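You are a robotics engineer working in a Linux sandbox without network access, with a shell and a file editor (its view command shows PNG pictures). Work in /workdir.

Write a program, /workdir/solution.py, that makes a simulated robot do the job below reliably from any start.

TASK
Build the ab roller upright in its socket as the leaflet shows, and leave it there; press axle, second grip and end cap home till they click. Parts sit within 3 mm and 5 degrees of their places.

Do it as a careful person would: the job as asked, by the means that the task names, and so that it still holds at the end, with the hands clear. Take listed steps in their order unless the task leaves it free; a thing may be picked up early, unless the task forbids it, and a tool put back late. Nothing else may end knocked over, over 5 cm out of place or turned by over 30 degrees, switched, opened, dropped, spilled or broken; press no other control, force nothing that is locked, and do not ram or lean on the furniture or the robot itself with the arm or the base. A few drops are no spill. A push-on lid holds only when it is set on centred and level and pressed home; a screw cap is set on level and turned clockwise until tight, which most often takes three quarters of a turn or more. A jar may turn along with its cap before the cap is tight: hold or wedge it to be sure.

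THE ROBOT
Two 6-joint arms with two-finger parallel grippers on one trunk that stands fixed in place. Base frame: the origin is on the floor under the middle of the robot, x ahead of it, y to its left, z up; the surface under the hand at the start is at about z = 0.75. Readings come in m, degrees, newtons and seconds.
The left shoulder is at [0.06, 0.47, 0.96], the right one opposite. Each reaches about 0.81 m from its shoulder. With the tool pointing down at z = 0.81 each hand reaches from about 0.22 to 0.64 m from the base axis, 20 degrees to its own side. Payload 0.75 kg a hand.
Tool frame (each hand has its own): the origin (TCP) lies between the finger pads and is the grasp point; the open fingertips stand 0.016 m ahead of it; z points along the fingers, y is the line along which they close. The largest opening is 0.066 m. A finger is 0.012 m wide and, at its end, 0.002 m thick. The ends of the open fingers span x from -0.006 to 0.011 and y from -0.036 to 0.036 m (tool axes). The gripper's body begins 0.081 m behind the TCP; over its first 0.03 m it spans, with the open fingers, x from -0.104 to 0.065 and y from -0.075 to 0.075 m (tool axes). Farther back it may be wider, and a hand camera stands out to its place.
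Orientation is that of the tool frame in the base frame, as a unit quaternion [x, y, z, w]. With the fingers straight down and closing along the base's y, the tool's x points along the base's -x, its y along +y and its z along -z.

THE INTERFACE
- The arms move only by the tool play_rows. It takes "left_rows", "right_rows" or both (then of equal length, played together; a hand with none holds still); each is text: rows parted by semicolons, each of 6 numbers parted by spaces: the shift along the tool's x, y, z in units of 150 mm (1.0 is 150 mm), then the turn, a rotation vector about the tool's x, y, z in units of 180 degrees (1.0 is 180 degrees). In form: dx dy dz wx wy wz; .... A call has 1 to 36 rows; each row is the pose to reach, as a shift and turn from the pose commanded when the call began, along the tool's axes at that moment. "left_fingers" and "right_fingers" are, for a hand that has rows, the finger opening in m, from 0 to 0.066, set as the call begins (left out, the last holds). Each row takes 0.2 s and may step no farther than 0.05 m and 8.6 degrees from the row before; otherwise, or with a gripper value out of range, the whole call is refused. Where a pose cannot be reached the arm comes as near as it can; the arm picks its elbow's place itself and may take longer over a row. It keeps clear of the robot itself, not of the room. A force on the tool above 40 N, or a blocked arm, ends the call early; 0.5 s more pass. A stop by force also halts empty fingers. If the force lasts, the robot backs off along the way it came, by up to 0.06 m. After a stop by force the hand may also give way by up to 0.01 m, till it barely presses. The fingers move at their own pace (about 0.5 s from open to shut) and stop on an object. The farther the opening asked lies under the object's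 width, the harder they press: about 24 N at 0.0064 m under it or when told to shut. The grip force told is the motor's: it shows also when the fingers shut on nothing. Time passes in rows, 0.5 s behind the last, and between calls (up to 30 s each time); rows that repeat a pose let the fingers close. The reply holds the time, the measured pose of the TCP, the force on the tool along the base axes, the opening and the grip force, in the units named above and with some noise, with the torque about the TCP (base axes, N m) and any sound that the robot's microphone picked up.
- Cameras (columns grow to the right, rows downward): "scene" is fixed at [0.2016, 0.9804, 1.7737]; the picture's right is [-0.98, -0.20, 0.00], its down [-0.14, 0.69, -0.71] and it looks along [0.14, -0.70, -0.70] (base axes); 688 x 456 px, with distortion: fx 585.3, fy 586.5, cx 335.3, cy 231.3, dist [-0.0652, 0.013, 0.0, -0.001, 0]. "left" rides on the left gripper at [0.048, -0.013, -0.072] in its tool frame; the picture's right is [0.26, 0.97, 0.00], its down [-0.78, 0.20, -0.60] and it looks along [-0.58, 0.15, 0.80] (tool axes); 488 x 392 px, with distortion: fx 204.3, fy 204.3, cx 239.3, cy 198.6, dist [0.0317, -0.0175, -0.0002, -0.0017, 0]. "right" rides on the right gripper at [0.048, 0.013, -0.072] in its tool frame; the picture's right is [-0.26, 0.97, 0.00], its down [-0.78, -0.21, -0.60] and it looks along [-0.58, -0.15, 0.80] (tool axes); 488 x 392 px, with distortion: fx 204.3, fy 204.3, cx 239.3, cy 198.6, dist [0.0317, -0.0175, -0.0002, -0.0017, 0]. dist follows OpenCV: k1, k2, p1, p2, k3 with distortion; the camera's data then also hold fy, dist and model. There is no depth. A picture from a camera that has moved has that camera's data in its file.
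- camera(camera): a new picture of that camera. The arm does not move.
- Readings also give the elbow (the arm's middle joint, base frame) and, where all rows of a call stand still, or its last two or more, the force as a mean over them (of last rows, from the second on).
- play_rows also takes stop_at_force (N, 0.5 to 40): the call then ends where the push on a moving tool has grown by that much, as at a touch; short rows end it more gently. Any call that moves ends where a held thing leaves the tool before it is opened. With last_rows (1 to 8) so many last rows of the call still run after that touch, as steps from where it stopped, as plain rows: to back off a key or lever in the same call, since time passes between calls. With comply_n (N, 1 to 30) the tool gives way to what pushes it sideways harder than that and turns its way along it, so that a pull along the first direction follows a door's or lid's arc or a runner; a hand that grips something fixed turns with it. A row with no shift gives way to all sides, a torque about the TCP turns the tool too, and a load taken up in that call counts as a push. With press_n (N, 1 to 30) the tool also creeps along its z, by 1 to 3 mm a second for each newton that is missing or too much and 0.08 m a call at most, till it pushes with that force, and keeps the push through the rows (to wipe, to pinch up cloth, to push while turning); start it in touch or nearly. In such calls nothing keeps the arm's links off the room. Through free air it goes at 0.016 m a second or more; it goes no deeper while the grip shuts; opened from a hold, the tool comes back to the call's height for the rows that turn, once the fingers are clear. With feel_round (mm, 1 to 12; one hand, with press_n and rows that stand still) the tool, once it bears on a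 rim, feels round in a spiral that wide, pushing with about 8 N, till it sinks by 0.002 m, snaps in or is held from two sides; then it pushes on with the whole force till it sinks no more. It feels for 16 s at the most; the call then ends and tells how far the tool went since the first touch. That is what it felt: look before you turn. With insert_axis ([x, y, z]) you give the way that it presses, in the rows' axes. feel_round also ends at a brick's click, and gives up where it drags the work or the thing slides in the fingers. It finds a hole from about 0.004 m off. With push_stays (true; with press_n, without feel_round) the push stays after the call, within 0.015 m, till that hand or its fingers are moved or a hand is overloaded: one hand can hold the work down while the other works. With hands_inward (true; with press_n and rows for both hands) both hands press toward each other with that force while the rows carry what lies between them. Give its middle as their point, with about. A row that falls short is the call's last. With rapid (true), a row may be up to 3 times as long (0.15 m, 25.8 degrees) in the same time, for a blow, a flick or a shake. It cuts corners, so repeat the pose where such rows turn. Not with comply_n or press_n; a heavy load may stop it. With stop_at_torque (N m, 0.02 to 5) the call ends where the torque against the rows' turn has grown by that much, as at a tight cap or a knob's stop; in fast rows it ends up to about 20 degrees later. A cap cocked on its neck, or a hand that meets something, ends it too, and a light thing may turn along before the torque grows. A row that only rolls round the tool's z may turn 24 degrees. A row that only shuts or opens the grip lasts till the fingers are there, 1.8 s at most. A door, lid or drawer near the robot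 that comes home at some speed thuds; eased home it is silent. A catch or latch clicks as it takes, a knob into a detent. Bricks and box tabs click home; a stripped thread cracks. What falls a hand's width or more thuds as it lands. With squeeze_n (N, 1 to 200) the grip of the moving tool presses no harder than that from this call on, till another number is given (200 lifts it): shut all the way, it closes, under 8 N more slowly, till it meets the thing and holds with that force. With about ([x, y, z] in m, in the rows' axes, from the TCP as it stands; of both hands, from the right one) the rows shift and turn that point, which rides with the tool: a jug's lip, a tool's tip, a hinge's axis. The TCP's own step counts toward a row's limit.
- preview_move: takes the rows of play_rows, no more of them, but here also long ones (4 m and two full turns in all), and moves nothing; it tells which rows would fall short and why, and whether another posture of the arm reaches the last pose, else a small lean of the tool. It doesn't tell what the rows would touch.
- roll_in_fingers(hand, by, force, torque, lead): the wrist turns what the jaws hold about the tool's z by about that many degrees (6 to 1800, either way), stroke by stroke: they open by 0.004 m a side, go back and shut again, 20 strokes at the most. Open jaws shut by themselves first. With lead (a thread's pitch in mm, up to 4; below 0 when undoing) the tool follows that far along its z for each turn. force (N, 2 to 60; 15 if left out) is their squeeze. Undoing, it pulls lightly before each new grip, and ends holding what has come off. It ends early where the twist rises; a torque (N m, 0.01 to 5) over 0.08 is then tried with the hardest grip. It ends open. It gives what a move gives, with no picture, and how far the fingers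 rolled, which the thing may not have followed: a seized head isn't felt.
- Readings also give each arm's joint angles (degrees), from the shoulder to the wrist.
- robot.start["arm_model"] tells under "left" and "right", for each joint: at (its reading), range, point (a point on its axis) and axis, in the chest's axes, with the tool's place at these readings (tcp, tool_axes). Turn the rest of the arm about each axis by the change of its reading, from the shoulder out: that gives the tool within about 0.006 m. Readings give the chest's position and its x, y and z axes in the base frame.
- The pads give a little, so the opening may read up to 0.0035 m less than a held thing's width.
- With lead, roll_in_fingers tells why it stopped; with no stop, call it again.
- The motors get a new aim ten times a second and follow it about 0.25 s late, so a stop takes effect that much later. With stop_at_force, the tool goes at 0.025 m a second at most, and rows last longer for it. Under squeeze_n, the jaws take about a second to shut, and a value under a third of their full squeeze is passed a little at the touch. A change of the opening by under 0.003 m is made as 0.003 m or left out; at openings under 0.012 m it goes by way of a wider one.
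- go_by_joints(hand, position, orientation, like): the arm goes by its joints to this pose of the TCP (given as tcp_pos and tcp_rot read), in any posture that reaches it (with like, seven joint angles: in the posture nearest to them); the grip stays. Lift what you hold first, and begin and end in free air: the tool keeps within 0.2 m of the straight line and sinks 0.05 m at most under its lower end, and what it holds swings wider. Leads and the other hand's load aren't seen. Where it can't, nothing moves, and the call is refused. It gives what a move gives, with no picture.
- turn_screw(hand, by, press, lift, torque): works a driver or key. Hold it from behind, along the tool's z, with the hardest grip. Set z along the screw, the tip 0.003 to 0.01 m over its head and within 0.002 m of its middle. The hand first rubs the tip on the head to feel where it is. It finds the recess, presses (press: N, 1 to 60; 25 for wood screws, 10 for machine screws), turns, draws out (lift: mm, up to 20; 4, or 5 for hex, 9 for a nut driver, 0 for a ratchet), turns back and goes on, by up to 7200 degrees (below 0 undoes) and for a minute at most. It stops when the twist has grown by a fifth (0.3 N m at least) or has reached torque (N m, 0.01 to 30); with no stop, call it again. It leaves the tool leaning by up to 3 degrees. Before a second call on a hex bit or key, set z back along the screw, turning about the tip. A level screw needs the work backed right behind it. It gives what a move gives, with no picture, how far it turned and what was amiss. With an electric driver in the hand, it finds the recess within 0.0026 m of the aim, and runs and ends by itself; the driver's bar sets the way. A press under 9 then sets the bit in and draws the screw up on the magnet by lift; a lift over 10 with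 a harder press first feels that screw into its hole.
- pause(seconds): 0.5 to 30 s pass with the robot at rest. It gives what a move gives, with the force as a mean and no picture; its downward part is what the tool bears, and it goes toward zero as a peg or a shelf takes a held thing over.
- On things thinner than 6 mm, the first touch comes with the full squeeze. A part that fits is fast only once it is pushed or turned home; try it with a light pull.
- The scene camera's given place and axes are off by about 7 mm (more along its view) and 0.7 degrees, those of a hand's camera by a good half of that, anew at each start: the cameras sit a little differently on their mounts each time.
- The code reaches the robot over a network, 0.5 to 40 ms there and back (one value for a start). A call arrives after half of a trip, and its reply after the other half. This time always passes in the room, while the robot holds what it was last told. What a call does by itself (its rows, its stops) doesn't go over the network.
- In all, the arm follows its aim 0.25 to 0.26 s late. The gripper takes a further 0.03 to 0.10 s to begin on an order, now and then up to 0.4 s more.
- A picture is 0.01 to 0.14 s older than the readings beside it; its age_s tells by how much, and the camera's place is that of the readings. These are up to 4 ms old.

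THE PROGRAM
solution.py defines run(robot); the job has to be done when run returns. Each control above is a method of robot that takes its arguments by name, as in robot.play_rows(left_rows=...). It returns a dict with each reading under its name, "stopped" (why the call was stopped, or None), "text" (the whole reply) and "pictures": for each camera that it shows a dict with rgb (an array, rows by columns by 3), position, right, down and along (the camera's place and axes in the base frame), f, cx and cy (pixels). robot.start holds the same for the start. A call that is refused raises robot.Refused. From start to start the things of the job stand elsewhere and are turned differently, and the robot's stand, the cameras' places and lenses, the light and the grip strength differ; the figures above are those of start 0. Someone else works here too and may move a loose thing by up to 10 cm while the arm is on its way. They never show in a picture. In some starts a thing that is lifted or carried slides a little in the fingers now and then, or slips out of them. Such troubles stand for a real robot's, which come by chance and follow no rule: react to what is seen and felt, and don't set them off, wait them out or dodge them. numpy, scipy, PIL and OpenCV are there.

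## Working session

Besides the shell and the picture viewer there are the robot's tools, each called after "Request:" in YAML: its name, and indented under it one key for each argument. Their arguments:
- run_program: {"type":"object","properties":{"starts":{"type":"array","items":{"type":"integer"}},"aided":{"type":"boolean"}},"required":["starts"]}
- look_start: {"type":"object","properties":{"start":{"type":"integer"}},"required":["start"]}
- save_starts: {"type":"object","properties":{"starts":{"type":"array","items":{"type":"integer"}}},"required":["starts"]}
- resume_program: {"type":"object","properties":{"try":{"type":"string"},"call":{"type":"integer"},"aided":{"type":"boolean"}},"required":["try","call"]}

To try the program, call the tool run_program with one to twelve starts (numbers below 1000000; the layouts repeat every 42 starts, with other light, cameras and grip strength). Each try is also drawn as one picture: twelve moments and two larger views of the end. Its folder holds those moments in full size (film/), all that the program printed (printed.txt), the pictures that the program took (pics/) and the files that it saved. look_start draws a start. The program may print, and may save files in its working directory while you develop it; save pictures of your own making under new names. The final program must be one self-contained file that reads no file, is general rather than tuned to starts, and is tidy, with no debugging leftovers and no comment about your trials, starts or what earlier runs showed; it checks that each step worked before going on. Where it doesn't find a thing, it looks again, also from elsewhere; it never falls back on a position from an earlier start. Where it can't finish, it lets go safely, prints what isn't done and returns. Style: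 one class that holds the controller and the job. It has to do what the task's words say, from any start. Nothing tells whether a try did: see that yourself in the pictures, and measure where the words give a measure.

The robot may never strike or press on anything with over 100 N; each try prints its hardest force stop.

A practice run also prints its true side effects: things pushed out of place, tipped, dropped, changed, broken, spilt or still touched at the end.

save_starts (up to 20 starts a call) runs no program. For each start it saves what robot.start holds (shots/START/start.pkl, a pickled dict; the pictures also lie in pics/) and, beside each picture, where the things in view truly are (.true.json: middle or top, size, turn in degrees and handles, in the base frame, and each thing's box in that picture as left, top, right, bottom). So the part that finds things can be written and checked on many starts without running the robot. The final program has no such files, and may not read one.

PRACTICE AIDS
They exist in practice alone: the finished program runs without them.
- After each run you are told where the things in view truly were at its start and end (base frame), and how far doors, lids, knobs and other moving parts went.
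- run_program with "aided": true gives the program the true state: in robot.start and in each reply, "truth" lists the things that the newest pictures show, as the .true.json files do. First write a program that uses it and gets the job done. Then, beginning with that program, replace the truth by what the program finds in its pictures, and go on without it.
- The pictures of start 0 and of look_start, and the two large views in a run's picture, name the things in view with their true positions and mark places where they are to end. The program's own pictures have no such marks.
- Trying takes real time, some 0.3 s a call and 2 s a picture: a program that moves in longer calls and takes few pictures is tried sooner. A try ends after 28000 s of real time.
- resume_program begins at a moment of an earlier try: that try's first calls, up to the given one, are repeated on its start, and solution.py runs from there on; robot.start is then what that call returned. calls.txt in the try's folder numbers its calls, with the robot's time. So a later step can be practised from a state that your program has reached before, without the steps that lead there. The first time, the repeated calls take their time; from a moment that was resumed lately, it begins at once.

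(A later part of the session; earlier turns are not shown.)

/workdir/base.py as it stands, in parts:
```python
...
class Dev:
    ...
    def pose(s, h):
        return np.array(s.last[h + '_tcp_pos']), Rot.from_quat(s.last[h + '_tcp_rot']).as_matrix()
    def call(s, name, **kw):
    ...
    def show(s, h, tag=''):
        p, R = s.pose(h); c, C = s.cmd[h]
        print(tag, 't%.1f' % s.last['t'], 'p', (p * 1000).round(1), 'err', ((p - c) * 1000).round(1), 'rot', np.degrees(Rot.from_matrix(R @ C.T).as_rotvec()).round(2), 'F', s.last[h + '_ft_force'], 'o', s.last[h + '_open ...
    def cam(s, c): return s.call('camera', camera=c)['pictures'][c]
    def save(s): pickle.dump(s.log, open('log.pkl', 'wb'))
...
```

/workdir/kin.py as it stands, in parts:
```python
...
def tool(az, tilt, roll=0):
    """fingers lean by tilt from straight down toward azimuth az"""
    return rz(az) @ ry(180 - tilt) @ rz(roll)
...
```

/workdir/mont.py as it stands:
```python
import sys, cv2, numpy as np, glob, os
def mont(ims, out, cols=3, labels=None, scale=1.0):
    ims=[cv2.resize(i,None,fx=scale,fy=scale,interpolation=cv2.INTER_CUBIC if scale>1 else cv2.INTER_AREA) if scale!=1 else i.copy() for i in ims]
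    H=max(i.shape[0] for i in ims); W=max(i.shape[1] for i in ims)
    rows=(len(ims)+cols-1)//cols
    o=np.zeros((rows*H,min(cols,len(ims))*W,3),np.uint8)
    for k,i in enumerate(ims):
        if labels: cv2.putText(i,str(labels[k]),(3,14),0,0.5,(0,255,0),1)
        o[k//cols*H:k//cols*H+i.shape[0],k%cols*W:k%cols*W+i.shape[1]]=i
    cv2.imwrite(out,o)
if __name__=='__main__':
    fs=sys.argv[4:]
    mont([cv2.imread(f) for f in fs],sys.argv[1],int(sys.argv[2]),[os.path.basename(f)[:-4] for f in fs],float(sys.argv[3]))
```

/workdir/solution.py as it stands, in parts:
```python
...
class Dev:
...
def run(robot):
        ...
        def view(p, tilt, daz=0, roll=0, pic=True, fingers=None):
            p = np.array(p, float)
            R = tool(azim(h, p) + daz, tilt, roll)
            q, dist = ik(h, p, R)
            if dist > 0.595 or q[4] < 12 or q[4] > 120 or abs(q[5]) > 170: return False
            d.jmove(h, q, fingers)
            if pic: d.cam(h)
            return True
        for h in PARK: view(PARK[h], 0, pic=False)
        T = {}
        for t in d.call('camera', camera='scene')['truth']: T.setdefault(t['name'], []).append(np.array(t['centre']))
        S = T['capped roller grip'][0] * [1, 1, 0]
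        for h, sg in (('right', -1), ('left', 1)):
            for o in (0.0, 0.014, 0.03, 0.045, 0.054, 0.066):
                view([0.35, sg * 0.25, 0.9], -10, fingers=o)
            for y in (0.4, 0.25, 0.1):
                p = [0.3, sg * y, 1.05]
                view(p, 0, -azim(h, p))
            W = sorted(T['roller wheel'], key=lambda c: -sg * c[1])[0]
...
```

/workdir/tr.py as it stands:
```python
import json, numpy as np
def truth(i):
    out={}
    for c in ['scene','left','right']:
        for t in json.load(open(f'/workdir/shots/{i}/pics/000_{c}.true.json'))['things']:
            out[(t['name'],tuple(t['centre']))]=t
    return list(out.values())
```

Request:
run_program:
  starts: [8,16,33]
  aided: true

```text
start 8: the program crashed; ended at 9 s after 3 calls; force stops 0; side effects: none; picture: runs/007_start8/film.png
truly, at the start (base frame, m): hand guard middle [0.496, 0.118, 0.768], turned -92.0 degrees; roller wheel middle [0.423, 0.327, 0.776], turned 116.0 degrees; wheel spacer middle [0.379, -0.023, 0.77], turned -140.0 degrees; roller wheel middle [0.436, -0.325, 0.776], turned 26.0 degrees; hand guard middle [0.415, -0.09, 0.768], turned -92.0 degrees; roller axle middle [0.332, 0.023, 0.78], turned 178.0 degrees; bare roller grip middle [0.531, -0.113, 0.778], turned -170.0 degrees; grip end cap middle [0.37, -0.153, 0.769], turned 150.0 degrees; capped roller grip middle [0.443, 0.014, 0.812], turned -92.0 degrees; ab roller board middle [0.423, 0.015, 0.773], turned -92.0 degrees; ab roller leaflet middle [0.727, -0.107, 0.883], turned -106.0 degrees
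truly, at the end (base frame, m): hand guard middle [0.496, 0.118, 0.768], turned -92.0 degrees; roller wheel middle [0.423, 0.327, 0.776], turned 116.0 degrees; wheel spacer middle [0.379, -0.023, 0.77], turned -140.0 degrees; roller wheel middle [0.436, -0.325, 0.776], turned 26.0 degrees; hand guard middle [0.415, -0.09, 0.768], turned -92.0 degrees; roller axle middle [0.332, 0.023, 0.78], turned 178.0 degrees; bare roller grip middle [0.531, -0.113, 0.778], turned -170.0 degrees; grip end cap middle [0.37, -0.153, 0.769], turned 150.0 degrees
Traceback (most recent call last):
  File "solution.py", line 99, in run
    S = T['capped roller grip'][0] * [1, 1, 0]
        ~^^^^^^^^^^^^^^^^^^^^^^
KeyError: 'capped roller grip'

start 16: the program crashed; ended at 8 s after 3 calls; force stops 0; side effects: none; picture: runs/007_start16/film.png
truly, at the start (base frame, m): hand guard middle [0.397, 0.062, 0.768], turned 22.0 degrees; roller wheel middle [0.391, 0.219, 0.776], turned -133.0 degrees; wheel spacer middle [0.279, 0.014, 0.77], turned -122.0 degrees; roller wheel middle [0.351, -0.402, 0.776], turned 98.0 degrees; hand guard middle [0.331, -0.138, 0.768], turned -117.0 degrees; roller axle middle [0.236, -0.054, 0.78], turned -180.0 degrees; bare roller grip middle [0.428, -0.014, 0.778], turned 82.0 degrees; grip end cap middle [0.324, -0.256, 0.769], turned -158.0 degrees; capped roller grip middle [0.347, -0.059, 0.812], turned -90.0 degrees; ab roller board middle [0.327, -0.059, 0.773], turned -90.0 degrees; ab roller leaflet middle [0.616, -0.149, 0.883], turned -86.0 degrees
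truly, at the end (base frame, m): hand guard middle [0.397, 0.062, 0.768], turned 22.0 degrees; roller wheel middle [0.391, 0.219, 0.776], turned -133.0 degrees; wheel spacer middle [0.279, 0.014, 0.77], turned -122.0 degrees; roller wheel middle [0.351, -0.402, 0.776], turned 98.0 degrees; hand guard middle [0.331, -0.138, 0.768], turned -117.0 degrees; roller axle middle [0.236, -0.054, 0.78], turned -180.0 degrees; bare roller grip middle [0.428, -0.014, 0.778], turned 82.0 degrees; grip end cap middle [0.324, -0.256, 0.769], turned -158.0 degrees
Traceback (most recent call last):
  File "solution.py", line 99, in run
    S = T['capped roller grip'][0] * [1, 1, 0]
        ~^^^^^^^^^^^^^^^^^^^^^^
KeyError: 'capped roller grip'

start 33: the program crashed; ended at 9 s after 3 calls; force stops 0; side effects: none; picture: runs/007_start33/film.png
truly, at the start (base frame, m): hand guard middle [0.421, 0.064, 0.768], turned -91.0 degrees; roller wheel middle [0.35, 0.259, 0.776], turned -48.0 degrees; wheel spacer middle [0.319, 0.076, 0.77], turned -125.0 degrees; roller wheel middle [0.423, -0.311, 0.776], turned 54.0 degrees; hand guard middle [0.402, -0.138, 0.768], turned 133.0 degrees; roller axle middle [0.258, -0.033, 0.78], turned 179.0 degrees; bare roller grip middle [0.448, -0.013, 0.778], turned 171.0 degrees; grip end cap middle [0.254, -0.276, 0.769], turned 84.0 degrees; capped roller grip middle [0.369, -0.04, 0.812], turned -91.0 degrees; ab roller board middle [0.349, -0.039, 0.773], turned -91.0 degrees; ab roller leaflet middle [0.671, 0.015, 0.883], turned -90.0 degrees
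truly, at the end (base frame, m): hand guard middle [0.421, 0.064, 0.768], turned -91.0 degrees; roller wheel middle [0.35, 0.259, 0.776], turned -48.0 degrees; wheel spacer middle [0.319, 0.076, 0.77], turned -125.0 degrees; roller wheel middle [0.423, -0.311, 0.776], turned 54.0 degrees; hand guard middle [0.402, -0.138, 0.768], turned 133.0 degrees; roller axle middle [0.258, -0.033, 0.78], turned 179.0 degrees; bare roller grip middle [0.448, -0.013, 0.778], turned 171.0 degrees; grip end cap middle [0.254, -0.276, 0.769], turned 84.0 degrees
Traceback (most recent call last):
  File "solution.py", line 99, in run
    S = T['capped roller grip'][0] * [1, 1, 0]
        ~^^^^^^^^^^^^^^^^^^^^^^
KeyError: 'capped roller grip'
```

```bash
cd /workdir; sed -i "s/for t in d.call('camera', camera='scene')\['truth'\]:/d.cam('scene')\n        for t in robot.start['truth']:/" solution.py
```

```text
(no output)
```

Request:
run_program:
  starts: [8,16,33]
  aided: true

```text
start 8: the program ran to its end; ended at 266 s after 156 calls; force stops 0; side effects: none; picture: runs/008_start8/film.png
truly, at the start (base frame, m): hand guard middle [0.496, 0.118, 0.768], turned -92.0 degrees; roller wheel middle [0.423, 0.327, 0.776], turned 116.0 degrees; wheel spacer middle [0.379, -0.023, 0.77], turned -140.0 degrees; roller wheel middle [0.436, -0.325, 0.776], turned 26.0 degrees; hand guard middle [0.415, -0.09, 0.768], turned -92.0 degrees; roller axle middle [0.332, 0.023, 0.78], turned 178.0 degrees; bare roller grip middle [0.531, -0.113, 0.778], turned -170.0 degrees; grip end cap middle [0.37, -0.153, 0.769], turned 150.0 degrees; capped roller grip middle [0.443, 0.014, 0.812], turned -92.0 degrees; ab roller board middle [0.423, 0.015, 0.773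], turned -92.0 degrees; ab roller leaflet middle [0.727, -0.107, 0.883], turned -106.0 degrees
truly, at the end (base frame, m): hand guard middle [0.496, 0.118, 0.768], turned -92.0 degrees; roller wheel middle [0.423, 0.327, 0.776], turned 116.0 degrees; wheel spacer middle [0.379, -0.023, 0.77], turned -140.0 degrees; roller wheel middle [0.436, -0.325, 0.776], turned 26.0 degrees; hand guard middle [0.415, -0.09, 0.768], turned -92.0 degrees; roller axle middle [0.332, 0.023, 0.78], turned 178.0 degrees; bare roller grip middle [0.531, -0.113, 0.778], turned -170.0 degrees; grip end cap middle [0.37, -0.153, 0.769], turned 150.0 degrees

start 16: the program ran to its end; ended at 263 s after 156 calls; force stops 0; side effects: none; picture: runs/008_start16/film.png
truly, at the start (base frame, m): hand guard middle [0.397, 0.062, 0.768], turned 22.0 degrees; roller wheel middle [0.391, 0.219, 0.776], turned -133.0 degrees; wheel spacer middle [0.279, 0.014, 0.77], turned -122.0 degrees; roller wheel middle [0.351, -0.402, 0.776], turned 98.0 degrees; hand guard middle [0.331, -0.138, 0.768], turned -117.0 degrees; roller axle middle [0.236, -0.054, 0.78], turned -180.0 degrees; bare roller grip middle [0.428, -0.014, 0.778], turned 82.0 degrees; grip end cap middle [0.324, -0.256, 0.769], turned -158.0 degrees; capped roller grip middle [0.347, -0.059, 0.812], turned -90.0 degrees; ab roller board middle [0.327, -0.059, 0.773], turned -90.0 degrees; ab roller leaflet middle [0.616, -0.149, 0.883], turned -86.0 degrees
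truly, at the end (base frame, m): hand guard middle [0.397, 0.062, 0.768], turned 22.0 degrees; roller wheel middle [0.391, 0.219, 0.776], turned -133.0 degrees; wheel spacer middle [0.279, 0.014, 0.77], turned -122.0 degrees; roller wheel middle [0.351, -0.402, 0.776], turned 98.0 degrees; hand guard middle [0.331, -0.138, 0.768], turned -117.0 degrees; roller axle middle [0.236, -0.054, 0.78], turned -180.0 degrees; bare roller grip middle [0.428, -0.014, 0.778], turned 82.0 degrees; grip end cap middle [0.324, -0.256, 0.769], turned -158.0 degrees

start 33: the program ran to its end; ended at 266 s after 155 calls; force stops 0; side effects: none; picture: runs/008_start33/film.png
truly, at the start (base frame, m): hand guard middle [0.421, 0.064, 0.768], turned -91.0 degrees; roller wheel middle [0.35, 0.259, 0.776], turned -48.0 degrees; wheel spacer middle [0.319, 0.076, 0.77], turned -125.0 degrees; roller wheel middle [0.423, -0.311, 0.776], turned 54.0 degrees; hand guard middle [0.402, -0.138, 0.768], turned 133.0 degrees; roller axle middle [0.258, -0.033, 0.78], turned 179.0 degrees; bare roller grip middle [0.448, -0.013, 0.778], turned 171.0 degrees; grip end cap middle [0.254, -0.276, 0.769], turned 84.0 degrees; capped roller grip middle [0.369, -0.04, 0.812], turned -91.0 degrees; ab roller board middle [0.349, -0.039, 0.773], turned -91.0 degrees; ab roller leaflet middle [0.671, 0.015, 0.883], turned -90.0 degrees
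truly, at the end (base frame, m): hand guard middle [0.421, 0.064, 0.768], turned -91.0 degrees; roller wheel middle [0.35, 0.259, 0.776], turned -48.0 degrees; wheel spacer middle [0.319, 0.076, 0.77], turned -125.0 degrees; roller wheel middle [0.423, -0.311, 0.776], turned 54.0 degrees; hand guard middle [0.402, -0.138, 0.768], turned 133.0 degrees; roller axle middle [0.258, -0.033, 0.78], turned 179.0 degrees; bare roller grip middle [0.448, -0.013, 0.778], turned 171.0 degrees; grip end cap middle [0.254, -0.276, 0.769], turned 84.0 degrees
```

```bash
cd /workdir; ls -la runs/008_start16/log.pkl; python3 mont.py v/a.png 4 0.8 $(ls runs/008_start16/pics/*right.png | sed -n 2,21p)
```

```text
-rw-r--r-- 1 agent agent 46043821 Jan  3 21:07 runs/008_start16/log.pkl
```

View /workdir/v/a.png

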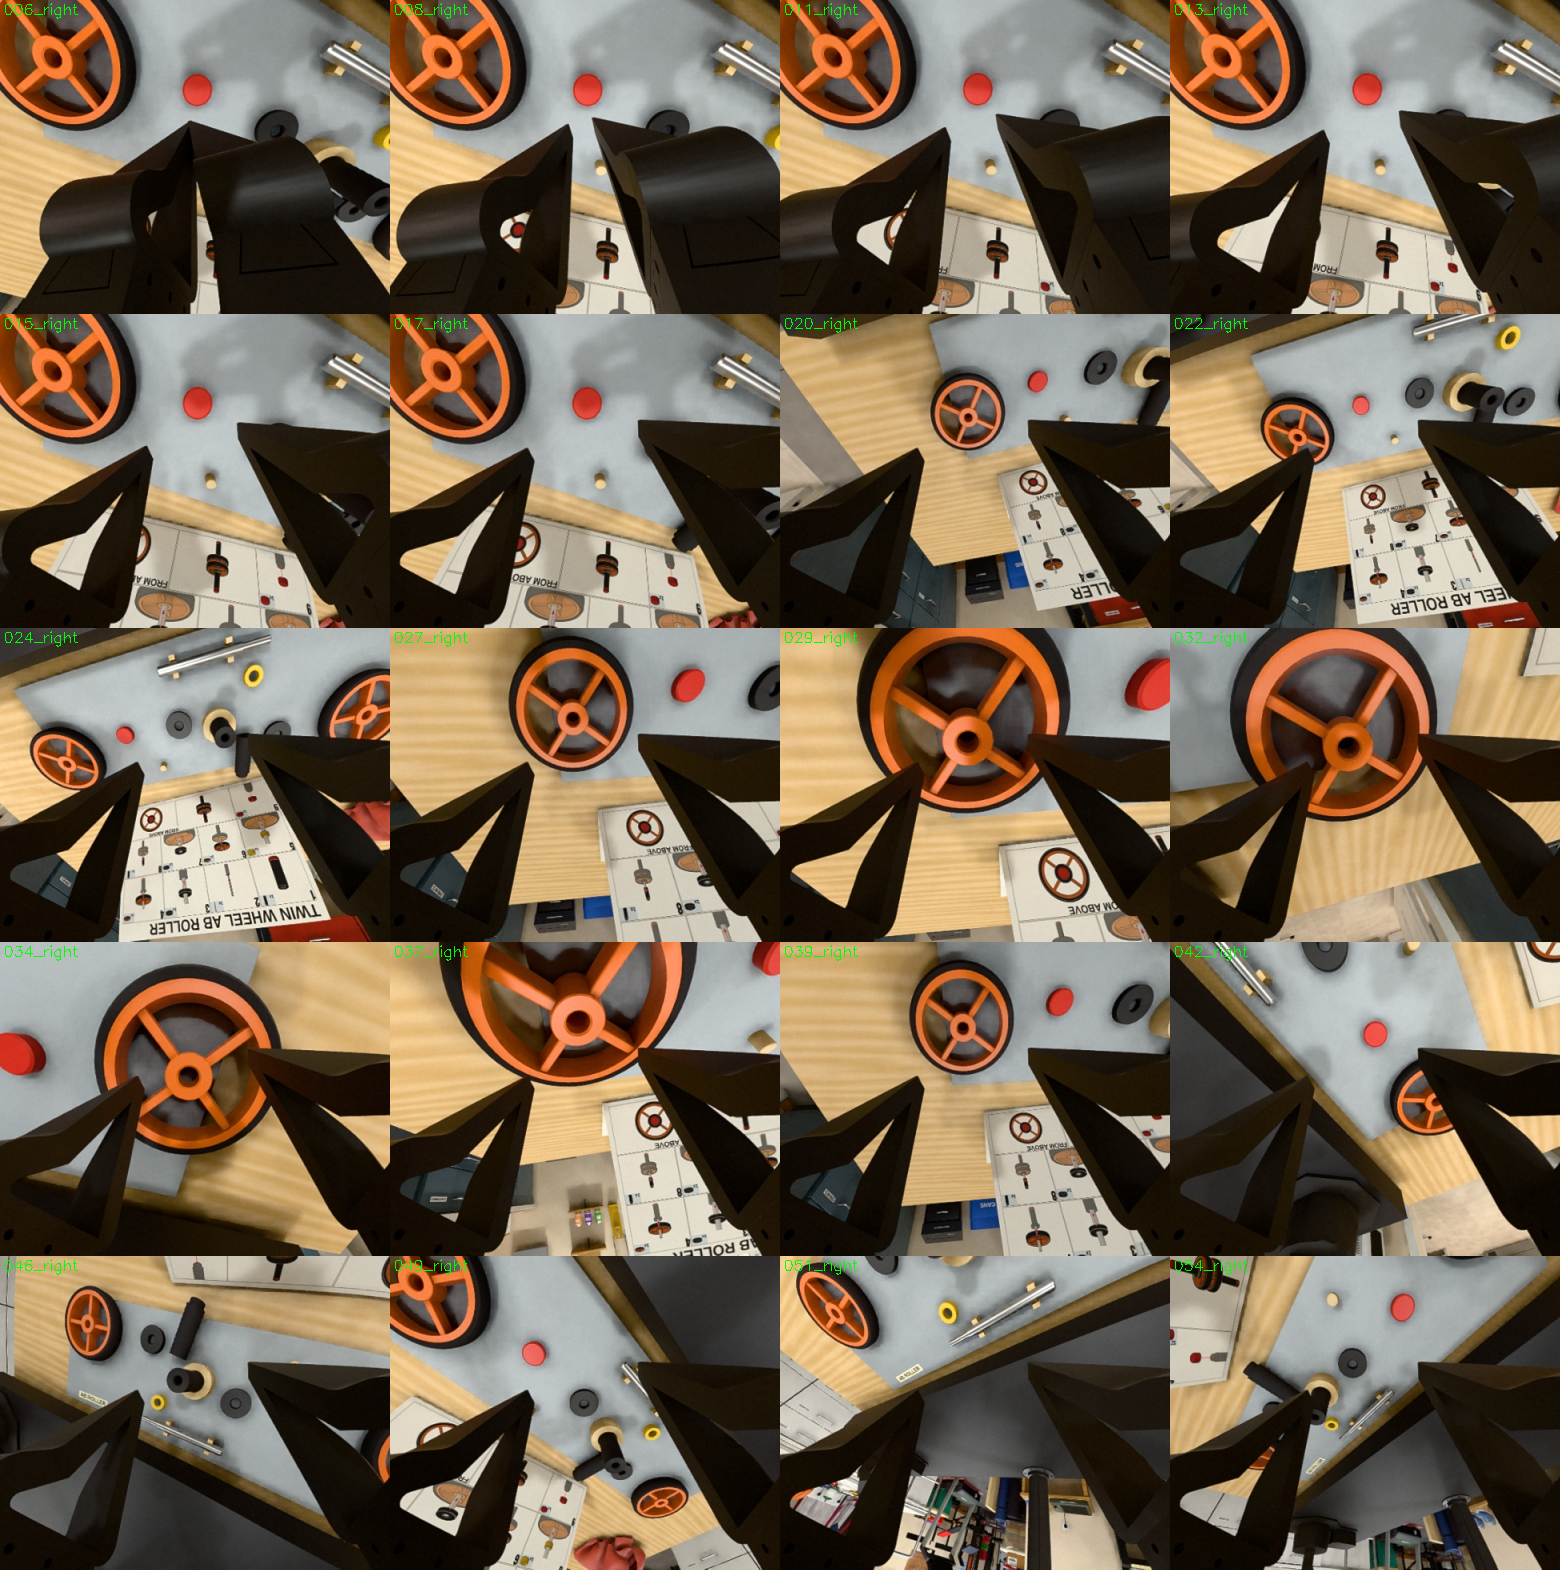

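```bash
cd /workdir; cat > zoom.py <<'E'
import sys,cv2,numpy as np
from mont import mont
# zoom.py out cols scale gamma file:x0,y0,w,h ...
ims=[];lab=[]
s=float(sys.argv[3]); g=float(sys.argv[4])
for a in sys.argv[5:]:
    f,b=a.split(':'); x,y,w,h=map(int,b.split(','))
    im=cv2.imread(f)[y:y+h,x:x+w]
    im=(255*(im/255.)**g).astype(np.uint8)
    ims.append(cv2.resize(im,None,fx=s,fy=s,interpolation=cv2.INTER_CUBIC)); lab.append(f.split('/')[-1]+':'+b)
mont(ims,sys.argv[1],int(sys.argv[2]),lab)
E
P=runs/005_start0/pics; Q=runs/008_start16/pics; python3 zoom.py v/a.png 3 4 0.55 $P/013_right.png:160,130,120,110 $P/013_right.png:50,120,120,110 $P/013_right.png:240,0,120,110 $P/027_right.png:368,100,120,110 $P/020_right.png:150,100,120,110 $Q/046_right.png:160,40,120,110 $Q/037_right.png:175,40,120,110 $Q/029_right.png:90,40,120,110 $P/025_right.png:130,190,120,110
```

```text
(no output)
```

View /workdir/v/a.png

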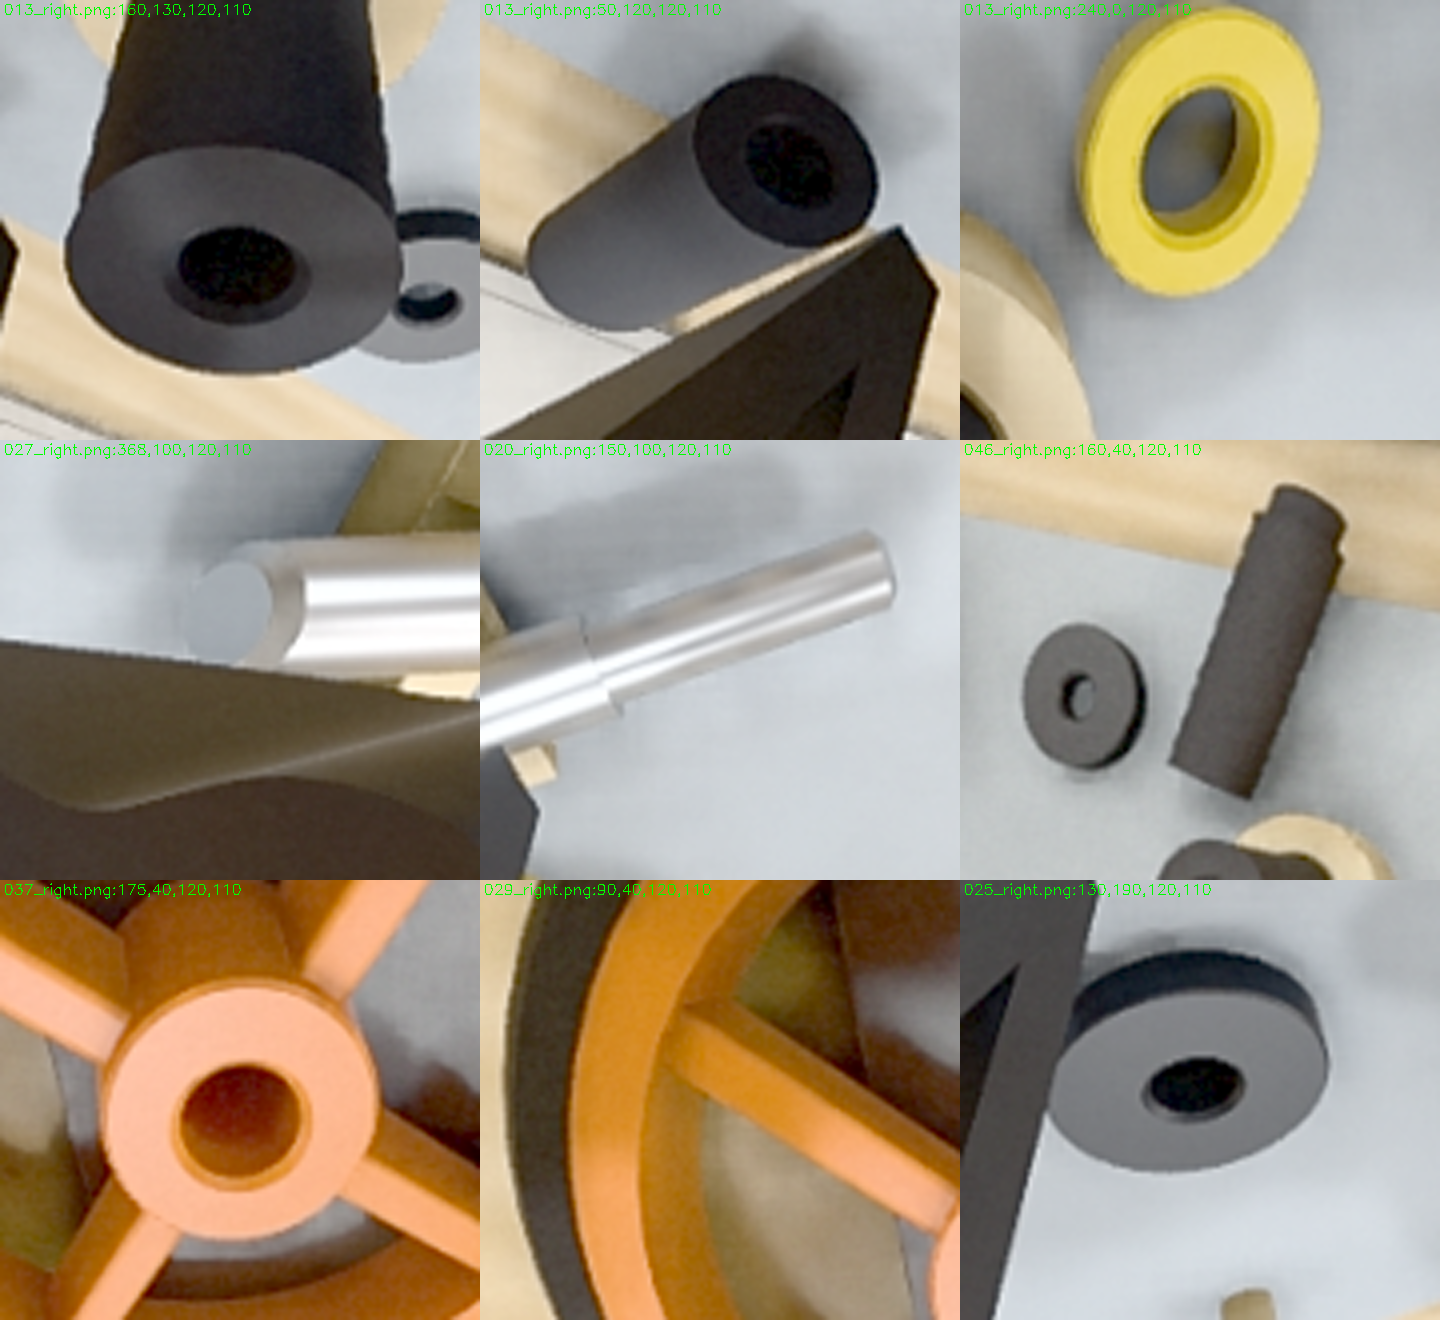

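```bash
cd /workdir; cat > vis0.py <<'E'
import cv2, numpy as np
from scipy.spatial.transform import Rotation as Rot
UP = np.array([0, 0, 1.0])
def unit(v): return v / np.linalg.norm(v, axis=-1, keepdims=True)
def ring(ri, ro, z0, z1, ci=0.0, co=0.0):
    p = [(ri + ci, z0), (ro - co, z0), (ro, z0 + co), (ro, z1 - co), (ro - co, z1), (ri + ci, z1), (ri, z1 - ci), (ri, z0 + ci)]
    return [q for k, q in enumerate(p) if q != p[k - 1]]
SHAPES = {
    'guard': [('dark', ring(8.5, 27, 0, 12, 1, 1))],
    'spacer': [('yellow', ring(8.5, 15, 0, 16, 1, 1))],
    'cap': [('red', [(0, 0), (17, 0), (17, 12), (15, 14), (0, 14)])],
    'wheel': [('orange', ring(8.5, 17, 0, 28, 1, 1)), ('orange', ring(55, 65, 1, 27)), ('dark', ring(65, 75, 0, 28, 0, 4))],
    'socket': [('wood', ring(18, 30, 0, 34))],
    'post': [('dark', [(0, 0), (16.5, 0), (16.5, 96), (17, 100), (0, 100)])],
    'grip': [('dark', [(0, 0), (17, 0), (16.5, 4), (16.5, 86), (13, 86), (13, 97), (0, 97)])],
    'axle': [('steel', [(0, 0), (4.7, 0), (6, 1.3), (6, 45), (8, 45), (8, 184), (5.5, 187), (0, 187)])],
}
MAT = ['none', 'dark', 'steel', 'wood', 'orange', 'yellow', 'red']
class Node:
    parent = None
    def anchor(s, sigma):
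        s.sigma = np.array(sigma, float); s.x = np.zeros(6)
    def shift(s, d, pivot=None):
        c = s.pivot() if pivot is None else pivot
        Q = Rot.from_rotvec(d[3:]).as_matrix()
        s.R = Q @ s.R; s.t = c + d[:3] + Q @ (s.t - c)
    def pivot(s): return s.t
def frame(a):
    a = unit(np.array(a, float)); x = np.cross([0, 1.0, 0] if abs(a[2]) > 0.7 else UP, a); x = unit(x)
    return np.c_[x, np.cross(a, x), a]
class Body(Node):
    def __init__(s, kind, t, a=UP):
        s.kind = kind; s.t = np.array(t, float); s.R = frame(a)
        s.seg = np.array([[*np.array([*p[k - 1], *p[k]]) / 1000, MAT.index(m)] for m, p in SHAPES[kind] for k in range(len(p))])
        s.length = s.seg[:, 1].max(); s.radius = s.seg[:, 0].max()
    def hit(s, eye, rays):
        o = (eye - s.t) @ s.R; D = rays @ s.R
        depth = np.full(len(D), np.inf); mat = np.zeros(len(D), int)
        m = o - [0, 0, s.length / 2]
        near = m @ m - (D @ m) ** 2 < s.radius ** 2 + s.length ** 2 / 4
        if not near.any(): return depth, mat
        d = D[near][:, :, None]
        r0, z0, r1, z1, mm = s.seg.T
        flat = np.abs(z1 - z0) < 1e-9
        k = (r1 - r0) / np.where(flat, 1, z1 - z0); e = r0 + k * (o[2] - z0)
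        A = d[:, 0] ** 2 + d[:, 1] ** 2 - (k * d[:, 2]) ** 2; B = o[0] * d[:, 0] + o[1] * d[:, 1] - e * k * d[:, 2]; C = o[0] ** 2 + o[1] ** 2 - e * e
        with np.errstate(all='ignore'):
            root = np.sqrt(B * B - A * C)
            t = (z0 - o[2]) / d[:, 2]; r = np.hypot(o[0] + t * d[:, 0], o[1] + t * d[:, 1])
            T = np.where(flat & (t > 0) & ((r - r0) * (r - r1) <= 0), t, np.inf)
            for t in ((-B - root) / A, (-B + root) / A):
                z = o[2] + t * d[:, 2]
                T = np.minimum(T, np.where(~flat & (t > 0) & ((z - z0) * (z - z1) <= 0), t, np.inf))
        depth[near] = T.min(1); mat[near] = np.where(np.isfinite(T.min(1)), mm[T.argmin(1)], 0)
        return depth, mat
    def contour(s, view, step=3.0):
        o = (view.t - s.t) @ s.R
        px = view.f[0] / max(0.05, np.linalg.norm(o - [0, 0, s.length / 2]))
        P, T, I = [], [], []
        for i, (r0, z0, r1, z1, m) in enumerate(s.seg):
            if r1 > 0:
                a = np.linspace(0, 2 * np.pi, int(np.clip(2 * np.pi * r1 * px / step, 12, 120)), endpoint=False)
                P.append(np.c_[r1 * np.cos(a), r1 * np.sin(a), 0 * a + z1]); T.append(np.c_[-np.sin(a), np.cos(a), 0 * a]); I += [i] * len(a)
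            if abs(z1 - z0) > 0.004 and np.hypot(*o[:2]) > max(r0, r1):
                n = int(np.clip(abs(z1 - z0) * px / step, 1, 60)); u = (np.arange(n) + 0.5) / n
                r = r0 + u * (r1 - r0)
                for sg in (-1, 1):
                    a = np.arctan2(o[1], o[0]) + sg * np.arccos(r / np.hypot(*o[:2]))
                    P.append(np.c_[r * np.cos(a), r * np.sin(a), z0 + u * (z1 - z0)]); T.append(np.tile(UP, (n, 1))); I += [100 + i] * n
        return np.vstack(P) @ s.R.T + s.t, np.vstack(T) @ s.R.T, np.array(I)
FINGER = np.array([[-0.007, -0.002, 0.018], [0.008, -0.002, 0.018], [-0.007, 0.004, 0.018], [0.008, 0.004, 0.018], [-0.035, -0.001, -0.062], [0.02, -0.001, -0.062], [0.022, 0.032, -0.036], [0.023, 0.036, -0.05],[0.025, 0.03, -0.07], [-0.02, 0.036, -0.036]])
MOUNT = {}
class View(Node):
    def __init__(s, pic, hand=None, tool=None, opening=0.066):
        U, _, V = np.linalg.svd(np.c_[pic['right'], pic['down'], pic['along']])
        s.R = U @ V; s.t = np.array(pic['position'], float); s.R0, s.t0 = s.R.copy(), s.t.copy()
        s.f = np.array([pic['f'], pic.get('fy', pic['f'])]); s.c = np.array([pic['cx'], pic['cy']]); s.dist = np.array(pic.get('dist', np.zeros(5)), float)
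        s.rgb = np.asarray(pic['rgb']); s.img = s.rgb.astype(np.float32) / 255
        s.free = np.zeros(s.rgb.shape[:2], np.uint8); s.free[3:-3, 3:-3] = 1
        s.hand = hand
        if hand:
            s.tcp = (tool[0] - s.t) @ s.R; s.tool = s.R.T @ tool[1]
            for sg in (-1, 1):
                P = (FINGER + [0, opening / 2, 0]) * [1, sg, 1] @ tool[1].T + tool[0]
                c = (P - s.t) @ s.R
                uv = c[:, :2] / np.maximum(c[:, 2:], 0.004) * s.f + s.c
                cv2.fillConvexPoly(s.free, cv2.convexHull(uv.astype(np.int32)), 0)
    def pivot(s): return s.t + s.R @ s.tcp if s.hand else s.t
    def pixel(s, c):
        z = np.maximum(c[..., 2], 1e-3); x = np.clip(c[..., 0] / z, -1.9, 1.9); y = np.clip(c[..., 1] / z, -1.6, 1.6)
        k1, k2, p1, p2, k3 = s.dist; r = np.minimum(x * x + y * y, 2.8); g = 1 + r * (k1 + r * (k2 + r * k3))
        return np.stack([x * g + 2 * p1 * x * y + p2 * (r + 2 * x * x), y * g + p1 * (r + 2 * y * y) + 2 * p2 * x * y], -1) * s.f + s.c
    def project(s, P): return s.pixel((P - s.t) @ s.R)
    def visible(s, uv):
        h, w = s.free.shape
        return s.free[np.clip(uv[..., 1] + 0.5, 0, h - 1).astype(int), np.clip(uv[..., 0] + 0.5, 0, w - 1).astype(int)] > 0
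    def sample(s, uv, img=None):
        img = s.img if img is None else img
        m = uv.reshape(-1, uv.shape[-2], 2).astype(np.float32)
        return cv2.remap(img, m, None, cv2.INTER_LINEAR, borderMode=cv2.BORDER_REPLICATE).reshape(uv.shape[:-1] + img.shape[2:])
def cast(bodies, eye, rays):
    H = [b.hit(eye, rays) for b in bodies]
    D = np.array([h[0] for h in H]); k = D.argmin(0); i = np.arange(len(k))
    return D[k, i], np.array([h[1] for h in H])[k, i]
def outline(view, body, bodies):
    P, T, I = body.contour(view)
    uv = view.project(P); ok = view.visible(uv) & ((P - view.t) @ view.R[:, 2] > 0.01)
    P, T, uv, I = P[ok], T[ok], uv[ok], I[ok]
    if not len(P): return P, uv, uv, I, I, I
    dist = np.linalg.norm(P - view.t, axis=1); ray = (P - view.t) / dist[:, None]
    N = unit(np.cross(ray, T)); e = 0.2 / view.f[0]
    (da, ma), (db, mb) = cast(bodies, view.t, ray - e * N), cast(bodies, view.t, ray + e * N)
    ok = (ma != mb) & (np.abs(np.minimum(da, db) - dist) < 0.012)
    flip = (mb == 1) | ((ma != 1) & (mb > ma))
    tan = unit(view.project(P + 1e-4 * T) - uv); n = np.c_[-tan[:, 1], tan[:, 0]]
    n *= (np.sign(((view.project(P + 1e-4 * N) - uv) * n).sum(1)) * np.where(flip, -1, 1))[:, None]
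    return P[ok], uv[ok], n[ok], np.where(flip, mb, ma)[ok], np.where(flip, ma, mb)[ok], I[ok]
def contrast(a, b, mat):
    """how well colours a (inner side) and b (outer side) fit an edge of that material, 0..1"""
    va, vb = a.max(-1), b.max(-1)
    sat = lambda c: (c[..., 0] - c[..., 2]) / (c[..., 0] + c[..., 2] + 0.12)
    dark = np.clip((vb - va) / (vb + 0.08) / 0.45, 0, 1)
    col = np.clip((sat(a) - sat(b)) / np.where(mat == 3, 0.12, 0.25), 0, 1)
    return np.where(mat == 1, dark, np.where(mat == 2, np.clip(np.abs(a - b).max(-1) / 0.1, 0, 1), col))
def edges(view, body, bodies, reach):
    P, uv, n, mat, other, I = outline(view, body, bodies)
    if not len(P): return P, uv, uv, np.zeros(0), I
    s = np.arange(-reach - 2, reach + 2.01, 0.5)
    Q = uv[:, None] + s[:, None] * n[:, None]; tan = n[:, None, ::-1] * [1, -1]
    c = (view.sample(Q) + view.sample(Q + tan) + view.sample(Q - tan)) / 3
    g = np.linalg.norm(c[:, 4:-2] + 0.5 * c[:, 5:-1] - c[:, 2:-4] - 0.5 * c[:, 1:-5], axis=-1) / 2
    vis = view.visible(Q)
    score = np.minimum(g, 0.15 + 0.1 * g) * contrast(c[:, :-6], c[:, 6:], mat[:, None]) * vis[:, 3:-3] * np.exp(-0.5 * (s[3:-3] / reach) ** 2)
    peak = (g[:, 1:-1] >= g[:, :-2]) & (g[:, 1:-1] > g[:, 2:])
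    score = score[:, 1:-1] * peak
    k = score.argmax(1); i = np.arange(len(k))
    a, b, d = g[i, k], g[i, k + 1], g[i, k + 2]
    off = s[4:-4][k] + 0.25 * (a - d) / np.minimum(a - 2 * b + d, -1e-9)
    w = np.clip(score[i, k] / 0.08, 0, 1); ok = w > 0.15
    return P[ok], (uv + off[:, None] * n)[ok], n[ok], w[ok], I[ok]
def fit(views, bodies, free, reaches=(8, 5, 3, 2, 2), use=None):
    col = {id(n): 6 * k for k, n in enumerate(free)}
    sig = np.concatenate([n.sigma for n in free])
    for reach in reaches:
        Js, rs, ws, tags = [], [], [], []
        for v in views:
            for b in (use or bodies):
                P, q, n, w, I = edges(v, b, bodies, reach)
                if not len(P): continue
                uv = v.project(P)
                G = np.stack([((v.project(P + 1e-5 * e) - uv) * n).sum(1) / 1e-5 for e in np.eye(3)], 1)
                J = np.zeros((len(P), len(sig)))
                for node, sg in ((b, 1), (b.parent, 1), (v, -1)):
                    if id(node) in col: J[:, col[id(node)]:col[id(node)] + 6] += sg * np.c_[G, np.cross(P - node.pivot(), G)]
                Js.append(J * sig); rs.append(((q - uv) * n).sum(1)); ws.append(w); tags += [(v, b, i, g) for i, g in zip(I, np.linalg.norm(G, axis=1))]
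        if not Js: return None
        J, r, w = np.vstack(Js), np.concatenate(rs), np.concatenate(ws)
        x = np.concatenate([n.x for n in free]); d = 0 * x
        for scale in np.geomspace(reach, max(0.5, reach / 5), 5):
            W = w / (1 + ((r - J @ d) / scale) ** 2) ** 2 / max(1.0, scale) ** 2
            H = (J.T * W) @ J + np.eye(len(x))
            d = np.linalg.solve(H, J.T @ (W * r) - x)
        for n in free:
            k = col[id(n)]; n.x = n.x + d[k:k + 6]; n.shift((d * sig)[k:k + 6])
    sd = np.sqrt(np.diag(np.linalg.inv(H))) * sig
    for n in free: n.sd = sd[col[id(n)]:col[id(n)] + 6]
    return r - J @ d, w, tags
def coarse(view, bodies, span=8, step=1.0):
    O = [outline(view, b, bodies) for b in bodies if b.kind != 'axle']
    P, n, mat = [np.concatenate([o[k] for o in O]) for k in (0, 2, 3)]
    if len(P) < 10: return 0
    k = np.random.default_rng(0).permutation(len(P))[:200]; P, n, mat = P[k], n[k], mat[k]
    g = np.radians(np.arange(-span, span + 0.01, step)); rv = np.stack(np.meshgrid(g, g, g[::2]), -1).reshape(-1, 3) @ view.R.T
    Q = Rot.from_rotvec(rv).as_matrix(); c = view.t
    uv = view.project((P - c) @ Q + c)
    sc = (contrast(view.sample(uv - 2.5 * n), view.sample(uv + 2.5 * n), mat) * view.visible(uv)).mean(1)
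    view.shift(np.r_[0, 0, 0, rv[sc.argmax()]], c)
    return sc.max()
def draw(view, bodies, scale=2, found=0):
    im = cv2.resize((255 * view.img[..., ::-1] ** 0.75).astype(np.uint8), None, fx=scale, fy=scale, interpolation=cv2.INTER_CUBIC)
    cs, _ = cv2.findContours(cv2.resize(view.free, None, fx=scale, fy=scale), cv2.RETR_LIST, cv2.CHAIN_APPROX_SIMPLE); cv2.drawContours(im, cs, -1, (255, 128, 0), 1)
    for b in bodies:
        for p in outline(view, b, bodies)[1]: cv2.circle(im, tuple(np.round((p + 0.5) * scale - 0.5).astype(int)), 1 if scale > 2 else 0, (0, 255, 0), -1)
        if found:
            for p in edges(view, b, bodies, found)[1]: cv2.circle(im, tuple(np.round((p + 0.5) * scale - 0.5).astype(int)), 0, (255, 0, 255), -1)
    return im
def true_bodies(T):
    B = []
    for t in T:
        c = np.array(t['centre']); n = t['name']
        k = {'hand guard': 'guard', 'roller wheel': 'wheel', 'wheel spacer': 'spacer', 'grip end cap': 'cap', 'capped roller grip': 'post'}.get(n)
        if k: B.append(Body(k, [c[0], c[1], t['foot_top_z'][0]]))
        if k == 'post': B.append(Body('socket', [c[0], c[1], 0.762]))
        if n in ('roller axle', 'bare roller grip'):
            a = Rot.from_euler('ZX', [t['yaw'], t['tilt']], degrees=True).as_matrix()[:, 2]
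            k, L = ('axle', 0.187) if 'axle' in n else ('grip', 0.097)
            B.append(Body(k, c - a * L / 2, a))
    return B
def views_of(L):
    out = []
    for i, (n, kw, r, c) in enumerate(L):
        if 't' in r: last = r
        if n == 'camera' and kw['camera'] != 'scene':
            h = kw['camera']
            v = View(r['pictures'][h], h, (np.array(last[h + '_tcp_pos']), Rot.from_quat(last[h + '_tcp_rot']).as_matrix()), last[h + '_opening'])
            v.read = last; v.i = i; v.cmd = c[h]; out.append(v)
    return out
E
cat > an2.py <<'E'
import pickle,sys,time
from vis0 import *
from tr import truth
from mont import mont
np.set_printoptions(precision=1,suppress=True,linewidth=200)
st=int(sys.argv[1]); L=pickle.load(open(f'runs/008_start{st}/log.pkl','rb'))
B=true_bodies(truth(st)); V=views_of(L)
use=[b for b in B if b.kind not in('grip','axle')]
ims=[]
for v in V[:38]:
    t=time.time()
    sc=coarse(v,B); v.anchor([.01]*3+[.05]*3); o=fit([v],B,[v],(8,8,5,3,2,2),use)
    if o is None: continue
    print(v.i,'%.2f'%sc,len(o[0]),'%.2f'%np.median(abs(o[0])),(v.pivot()-v.read[v.hand+'_tcp_pos'])*1000,np.degrees(Rot.from_matrix(v.R@v.R0.T).as_rotvec()),v.sd[:3]*1000,np.degrees(v.sd[3:]),'%.1f'%(time.time()-t))
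    ims.append(draw(v,B,1.5))
mont([ims[k] for k in (0,2,8,10,16,19)],'v/a.png',2)
E
python3 an2.py 16
```

```text
5 0.59 319 0.43 [ 3.7 -5.   2.4] [ 2.5  3.3 -0.7] [0.6 0.3 0.3] [0.1 0.3 0.1] 0.3
7 0.59 269 0.30 [-2.2 -7.   2.1] [ 3.3  0.5 -0.3] [0.8 0.3 0.2] [0.1 0.4 0.1] 0.2
9 0.60 244 0.31 [-2.2 -7.1  2.2] [ 3.4  0.5 -0.3] [0.9 0.4 0.5] [0.2 0.4 0.1] 0.2
11 0.61 198 0.63 [3.6 7.3 0.2] [-2.9  3.3 -1.1] [1.5 0.8 1. ] [0.4 0.7 0.1] 0.2
13 0.60 241 0.33 [-1.2 -8.   4.1] [ 3.8  1.  -0.3] [1.  0.5 0.8] [0.2 0.4 0.1] 0.2
15 0.61 231 0.34 [-0.6 -8.1  4.5] [ 4.   1.3 -0.3] [1.1 0.5 0.9] [0.2 0.4 0.1] 0.2
17 0.82 422 0.37 [ 6.6 -4.4 -1.9] [4.1 2.6 1.2] [2.9 1.  1.1] [0.2 0.6 0.1] 0.2
19 0.76 472 0.38 [ 2.7 -5.7  1.4] [2.  3.2 1.1] [1.  0.7 0.4] [0.1 0.2 0. ] 0.3
21 0.59 474 0.36 [ 7.6 -7.5  1.2] [0.9 4.  1.4] [1.7 0.5 0.4] [0.1 0.3 0. ] 0.3
23 0.79 367 0.68 [ 8.4 -0.  -0.3] [ 2.2  3.6 -4.7] [2.  0.8 0.3] [0.3 0.8 0.2] 0.2
25 0.60 213 0.22 [ 2.5 -5.9  0.2] [ 3.5  1.2 -0.8] [0.4 0.2 0.2] [0.2 0.3 0.1] 0.2
27 0.54 174 0.15 [-3.1 -7.  -1.9] [0.7 1.  3.1] [0.5 0.4 0.2] [0.3 0.4 2.9] 0.2
29 0.55 249 0.47 [-9.9 -5.7 -2.1] [ 2.8 -3.5 -1.9] [0.6 0.3 0.2] [0.2 0.5 0.1] 0.2
31 0.60 219 0.25 [ -0.7 -11.1  -0.4] [ 2.1 -0.2 -1.7] [0.5 0.5 0.3] [0.2 0.2 0.2] 0.2
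33 0.82 459 0.49 [ 3.4 -2.6 -0.9] [3.9 1.8 0.2] [2.5 0.6 0.5] [0.2 0.7 0.1] 0.2
35 0.74 169 0.14 [ 2.8 -4.2  1.2] [ 0.8  4.9 -0.2] [3.3 1.4 0.7] [0.4 1.  0.1] 0.2
38 0.75 444 0.37 [-0.4 -4.7 -2.7] [-0.   2.1 -0.5] [0.7 0.4 1. ] [0.1 0.2 0.1] 0.2
40 0.63 425 0.31 [ 4.2 -2.9  3.9] [ 1.5  3.9 -0. ] [0.9 0.5 0.6] [0.1 0.3 0.1] 0.3
42 0.66 257 0.39 [-0.4  1.5  3.5] [0.2 2.7 0.6] [1.9 1.  2.4] [0.3 0.4 0.1] 0.2
44 0.84 211 0.30 [2.3 1.  1.7] [1.8 3.9 0.7] [1.3 1.3 0.9] [0.3 0.3 0.1] 0.2
46 0.71 481 0.38 [ 4.9 -8.4 -0.5] [1.  2.  0.2] [1.  0.4 0.4] [0.1 0.3 0. ] 0.3
48 0.72 432 0.34 [ 4.4 -3.4  1.3] [0.9 3.1 1.1] [1.3 0.7 0.9] [0.2 0.3 0.1] 0.2
50 0.74 346 0.36 [ 2.  -7.1  3. ] [1.1 3.7 0.5] [1.2 0.7 0.9] [0.1 0.3 0.1] 0.2
52 0.71 491 0.36 [ 4.4 -9.8 -6.1] [-1.   1.5 -0.8] [1.4 0.5 0.7] [0.1 0.3 0.1] 0.3
54 0.76 373 0.34 [  7.9 -14.8  -6.7] [-0.9  1.7 -0.8] [1.3 0.7 0.6] [0.1 0.3 0.1] 0.3
56 0.62 104 0.17 [-1.2 -2.2  0.4] [-0.1  4.   0.8] [5.6 2.7 2.7] [0.6 1.3 0.1] 0.2
58 0.78 360 0.41 [-1.1 -4.4  1.9] [1.1 1.7 0.1] [1.  0.6 0.8] [0.1 0.2 0.1] 0.3
60 0.70 240 0.18 [ 3.2 -5.7 -1.6] [ 0.1  2.7 -0.5] [1.4 0.5 1.2] [0.2 0.3 0.1] 0.3
62 0.82 361 0.28 [ 1.2 -1.3 -0.4] [0.2 3.3 1.4] [1.4 0.7 0.5] [0.1 0.3 0.1] 0.3
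64 0.71 187 0.42 [-1.6 -3.8  0.2] [0.3 3.4 0.6] [0.8 0.5 0.6] [0.1 0.2 0.1] 0.3
66 0.69 303 0.32 [  3.6 -11.6  -3.3] [-0.1  2.1 -0.5] [1.1 0.5 1.1] [0.1 0.3 0.1] 0.3
68 0.76 380 0.23 [ 3.1 -1.7  0.7] [1.4 3.2 0.9] [1.1 0.6 1.3] [0.2 0.3 0.1] 0.3
70 0.81 305 0.41 [-2.4 -3.8  1.1] [0.9 3.1 0.5] [0.9 0.4 0.5] [0.1 0.2 0.1] 0.3
72 0.66 424 0.31 [ 7.  -4.1 -3.5] [1.3 3.4 0.6] [0.5 0.3 0.7] [0.1 0.2 0.1] 0.3
74 0.75 379 0.27 [ 4.  -0.8  1.7] [1.7 3.5 0.6] [1.2 0.5 1.1] [0.1 0.3 0.1] 0.3
76 0.77 279 0.50 [ 4.7 -1.7 -3.4] [0.7 3.7 0.6] [0.6 0.5 1. ] [0.2 0.2 0.1] 0.3
78 0.84 243 0.29 [ 0.4 -4.8  2.8] [1.5 1.1 0.4] [1.2 0.9 0.5] [0.2 0.3 0.1] 0.2
81 0.96 209 0.48 [ 4.8 -2.7  0.5] [-0.6  3.2  3.6] [1.9 0.9 1.3] [0.4 1.  0.1] 0.2
```

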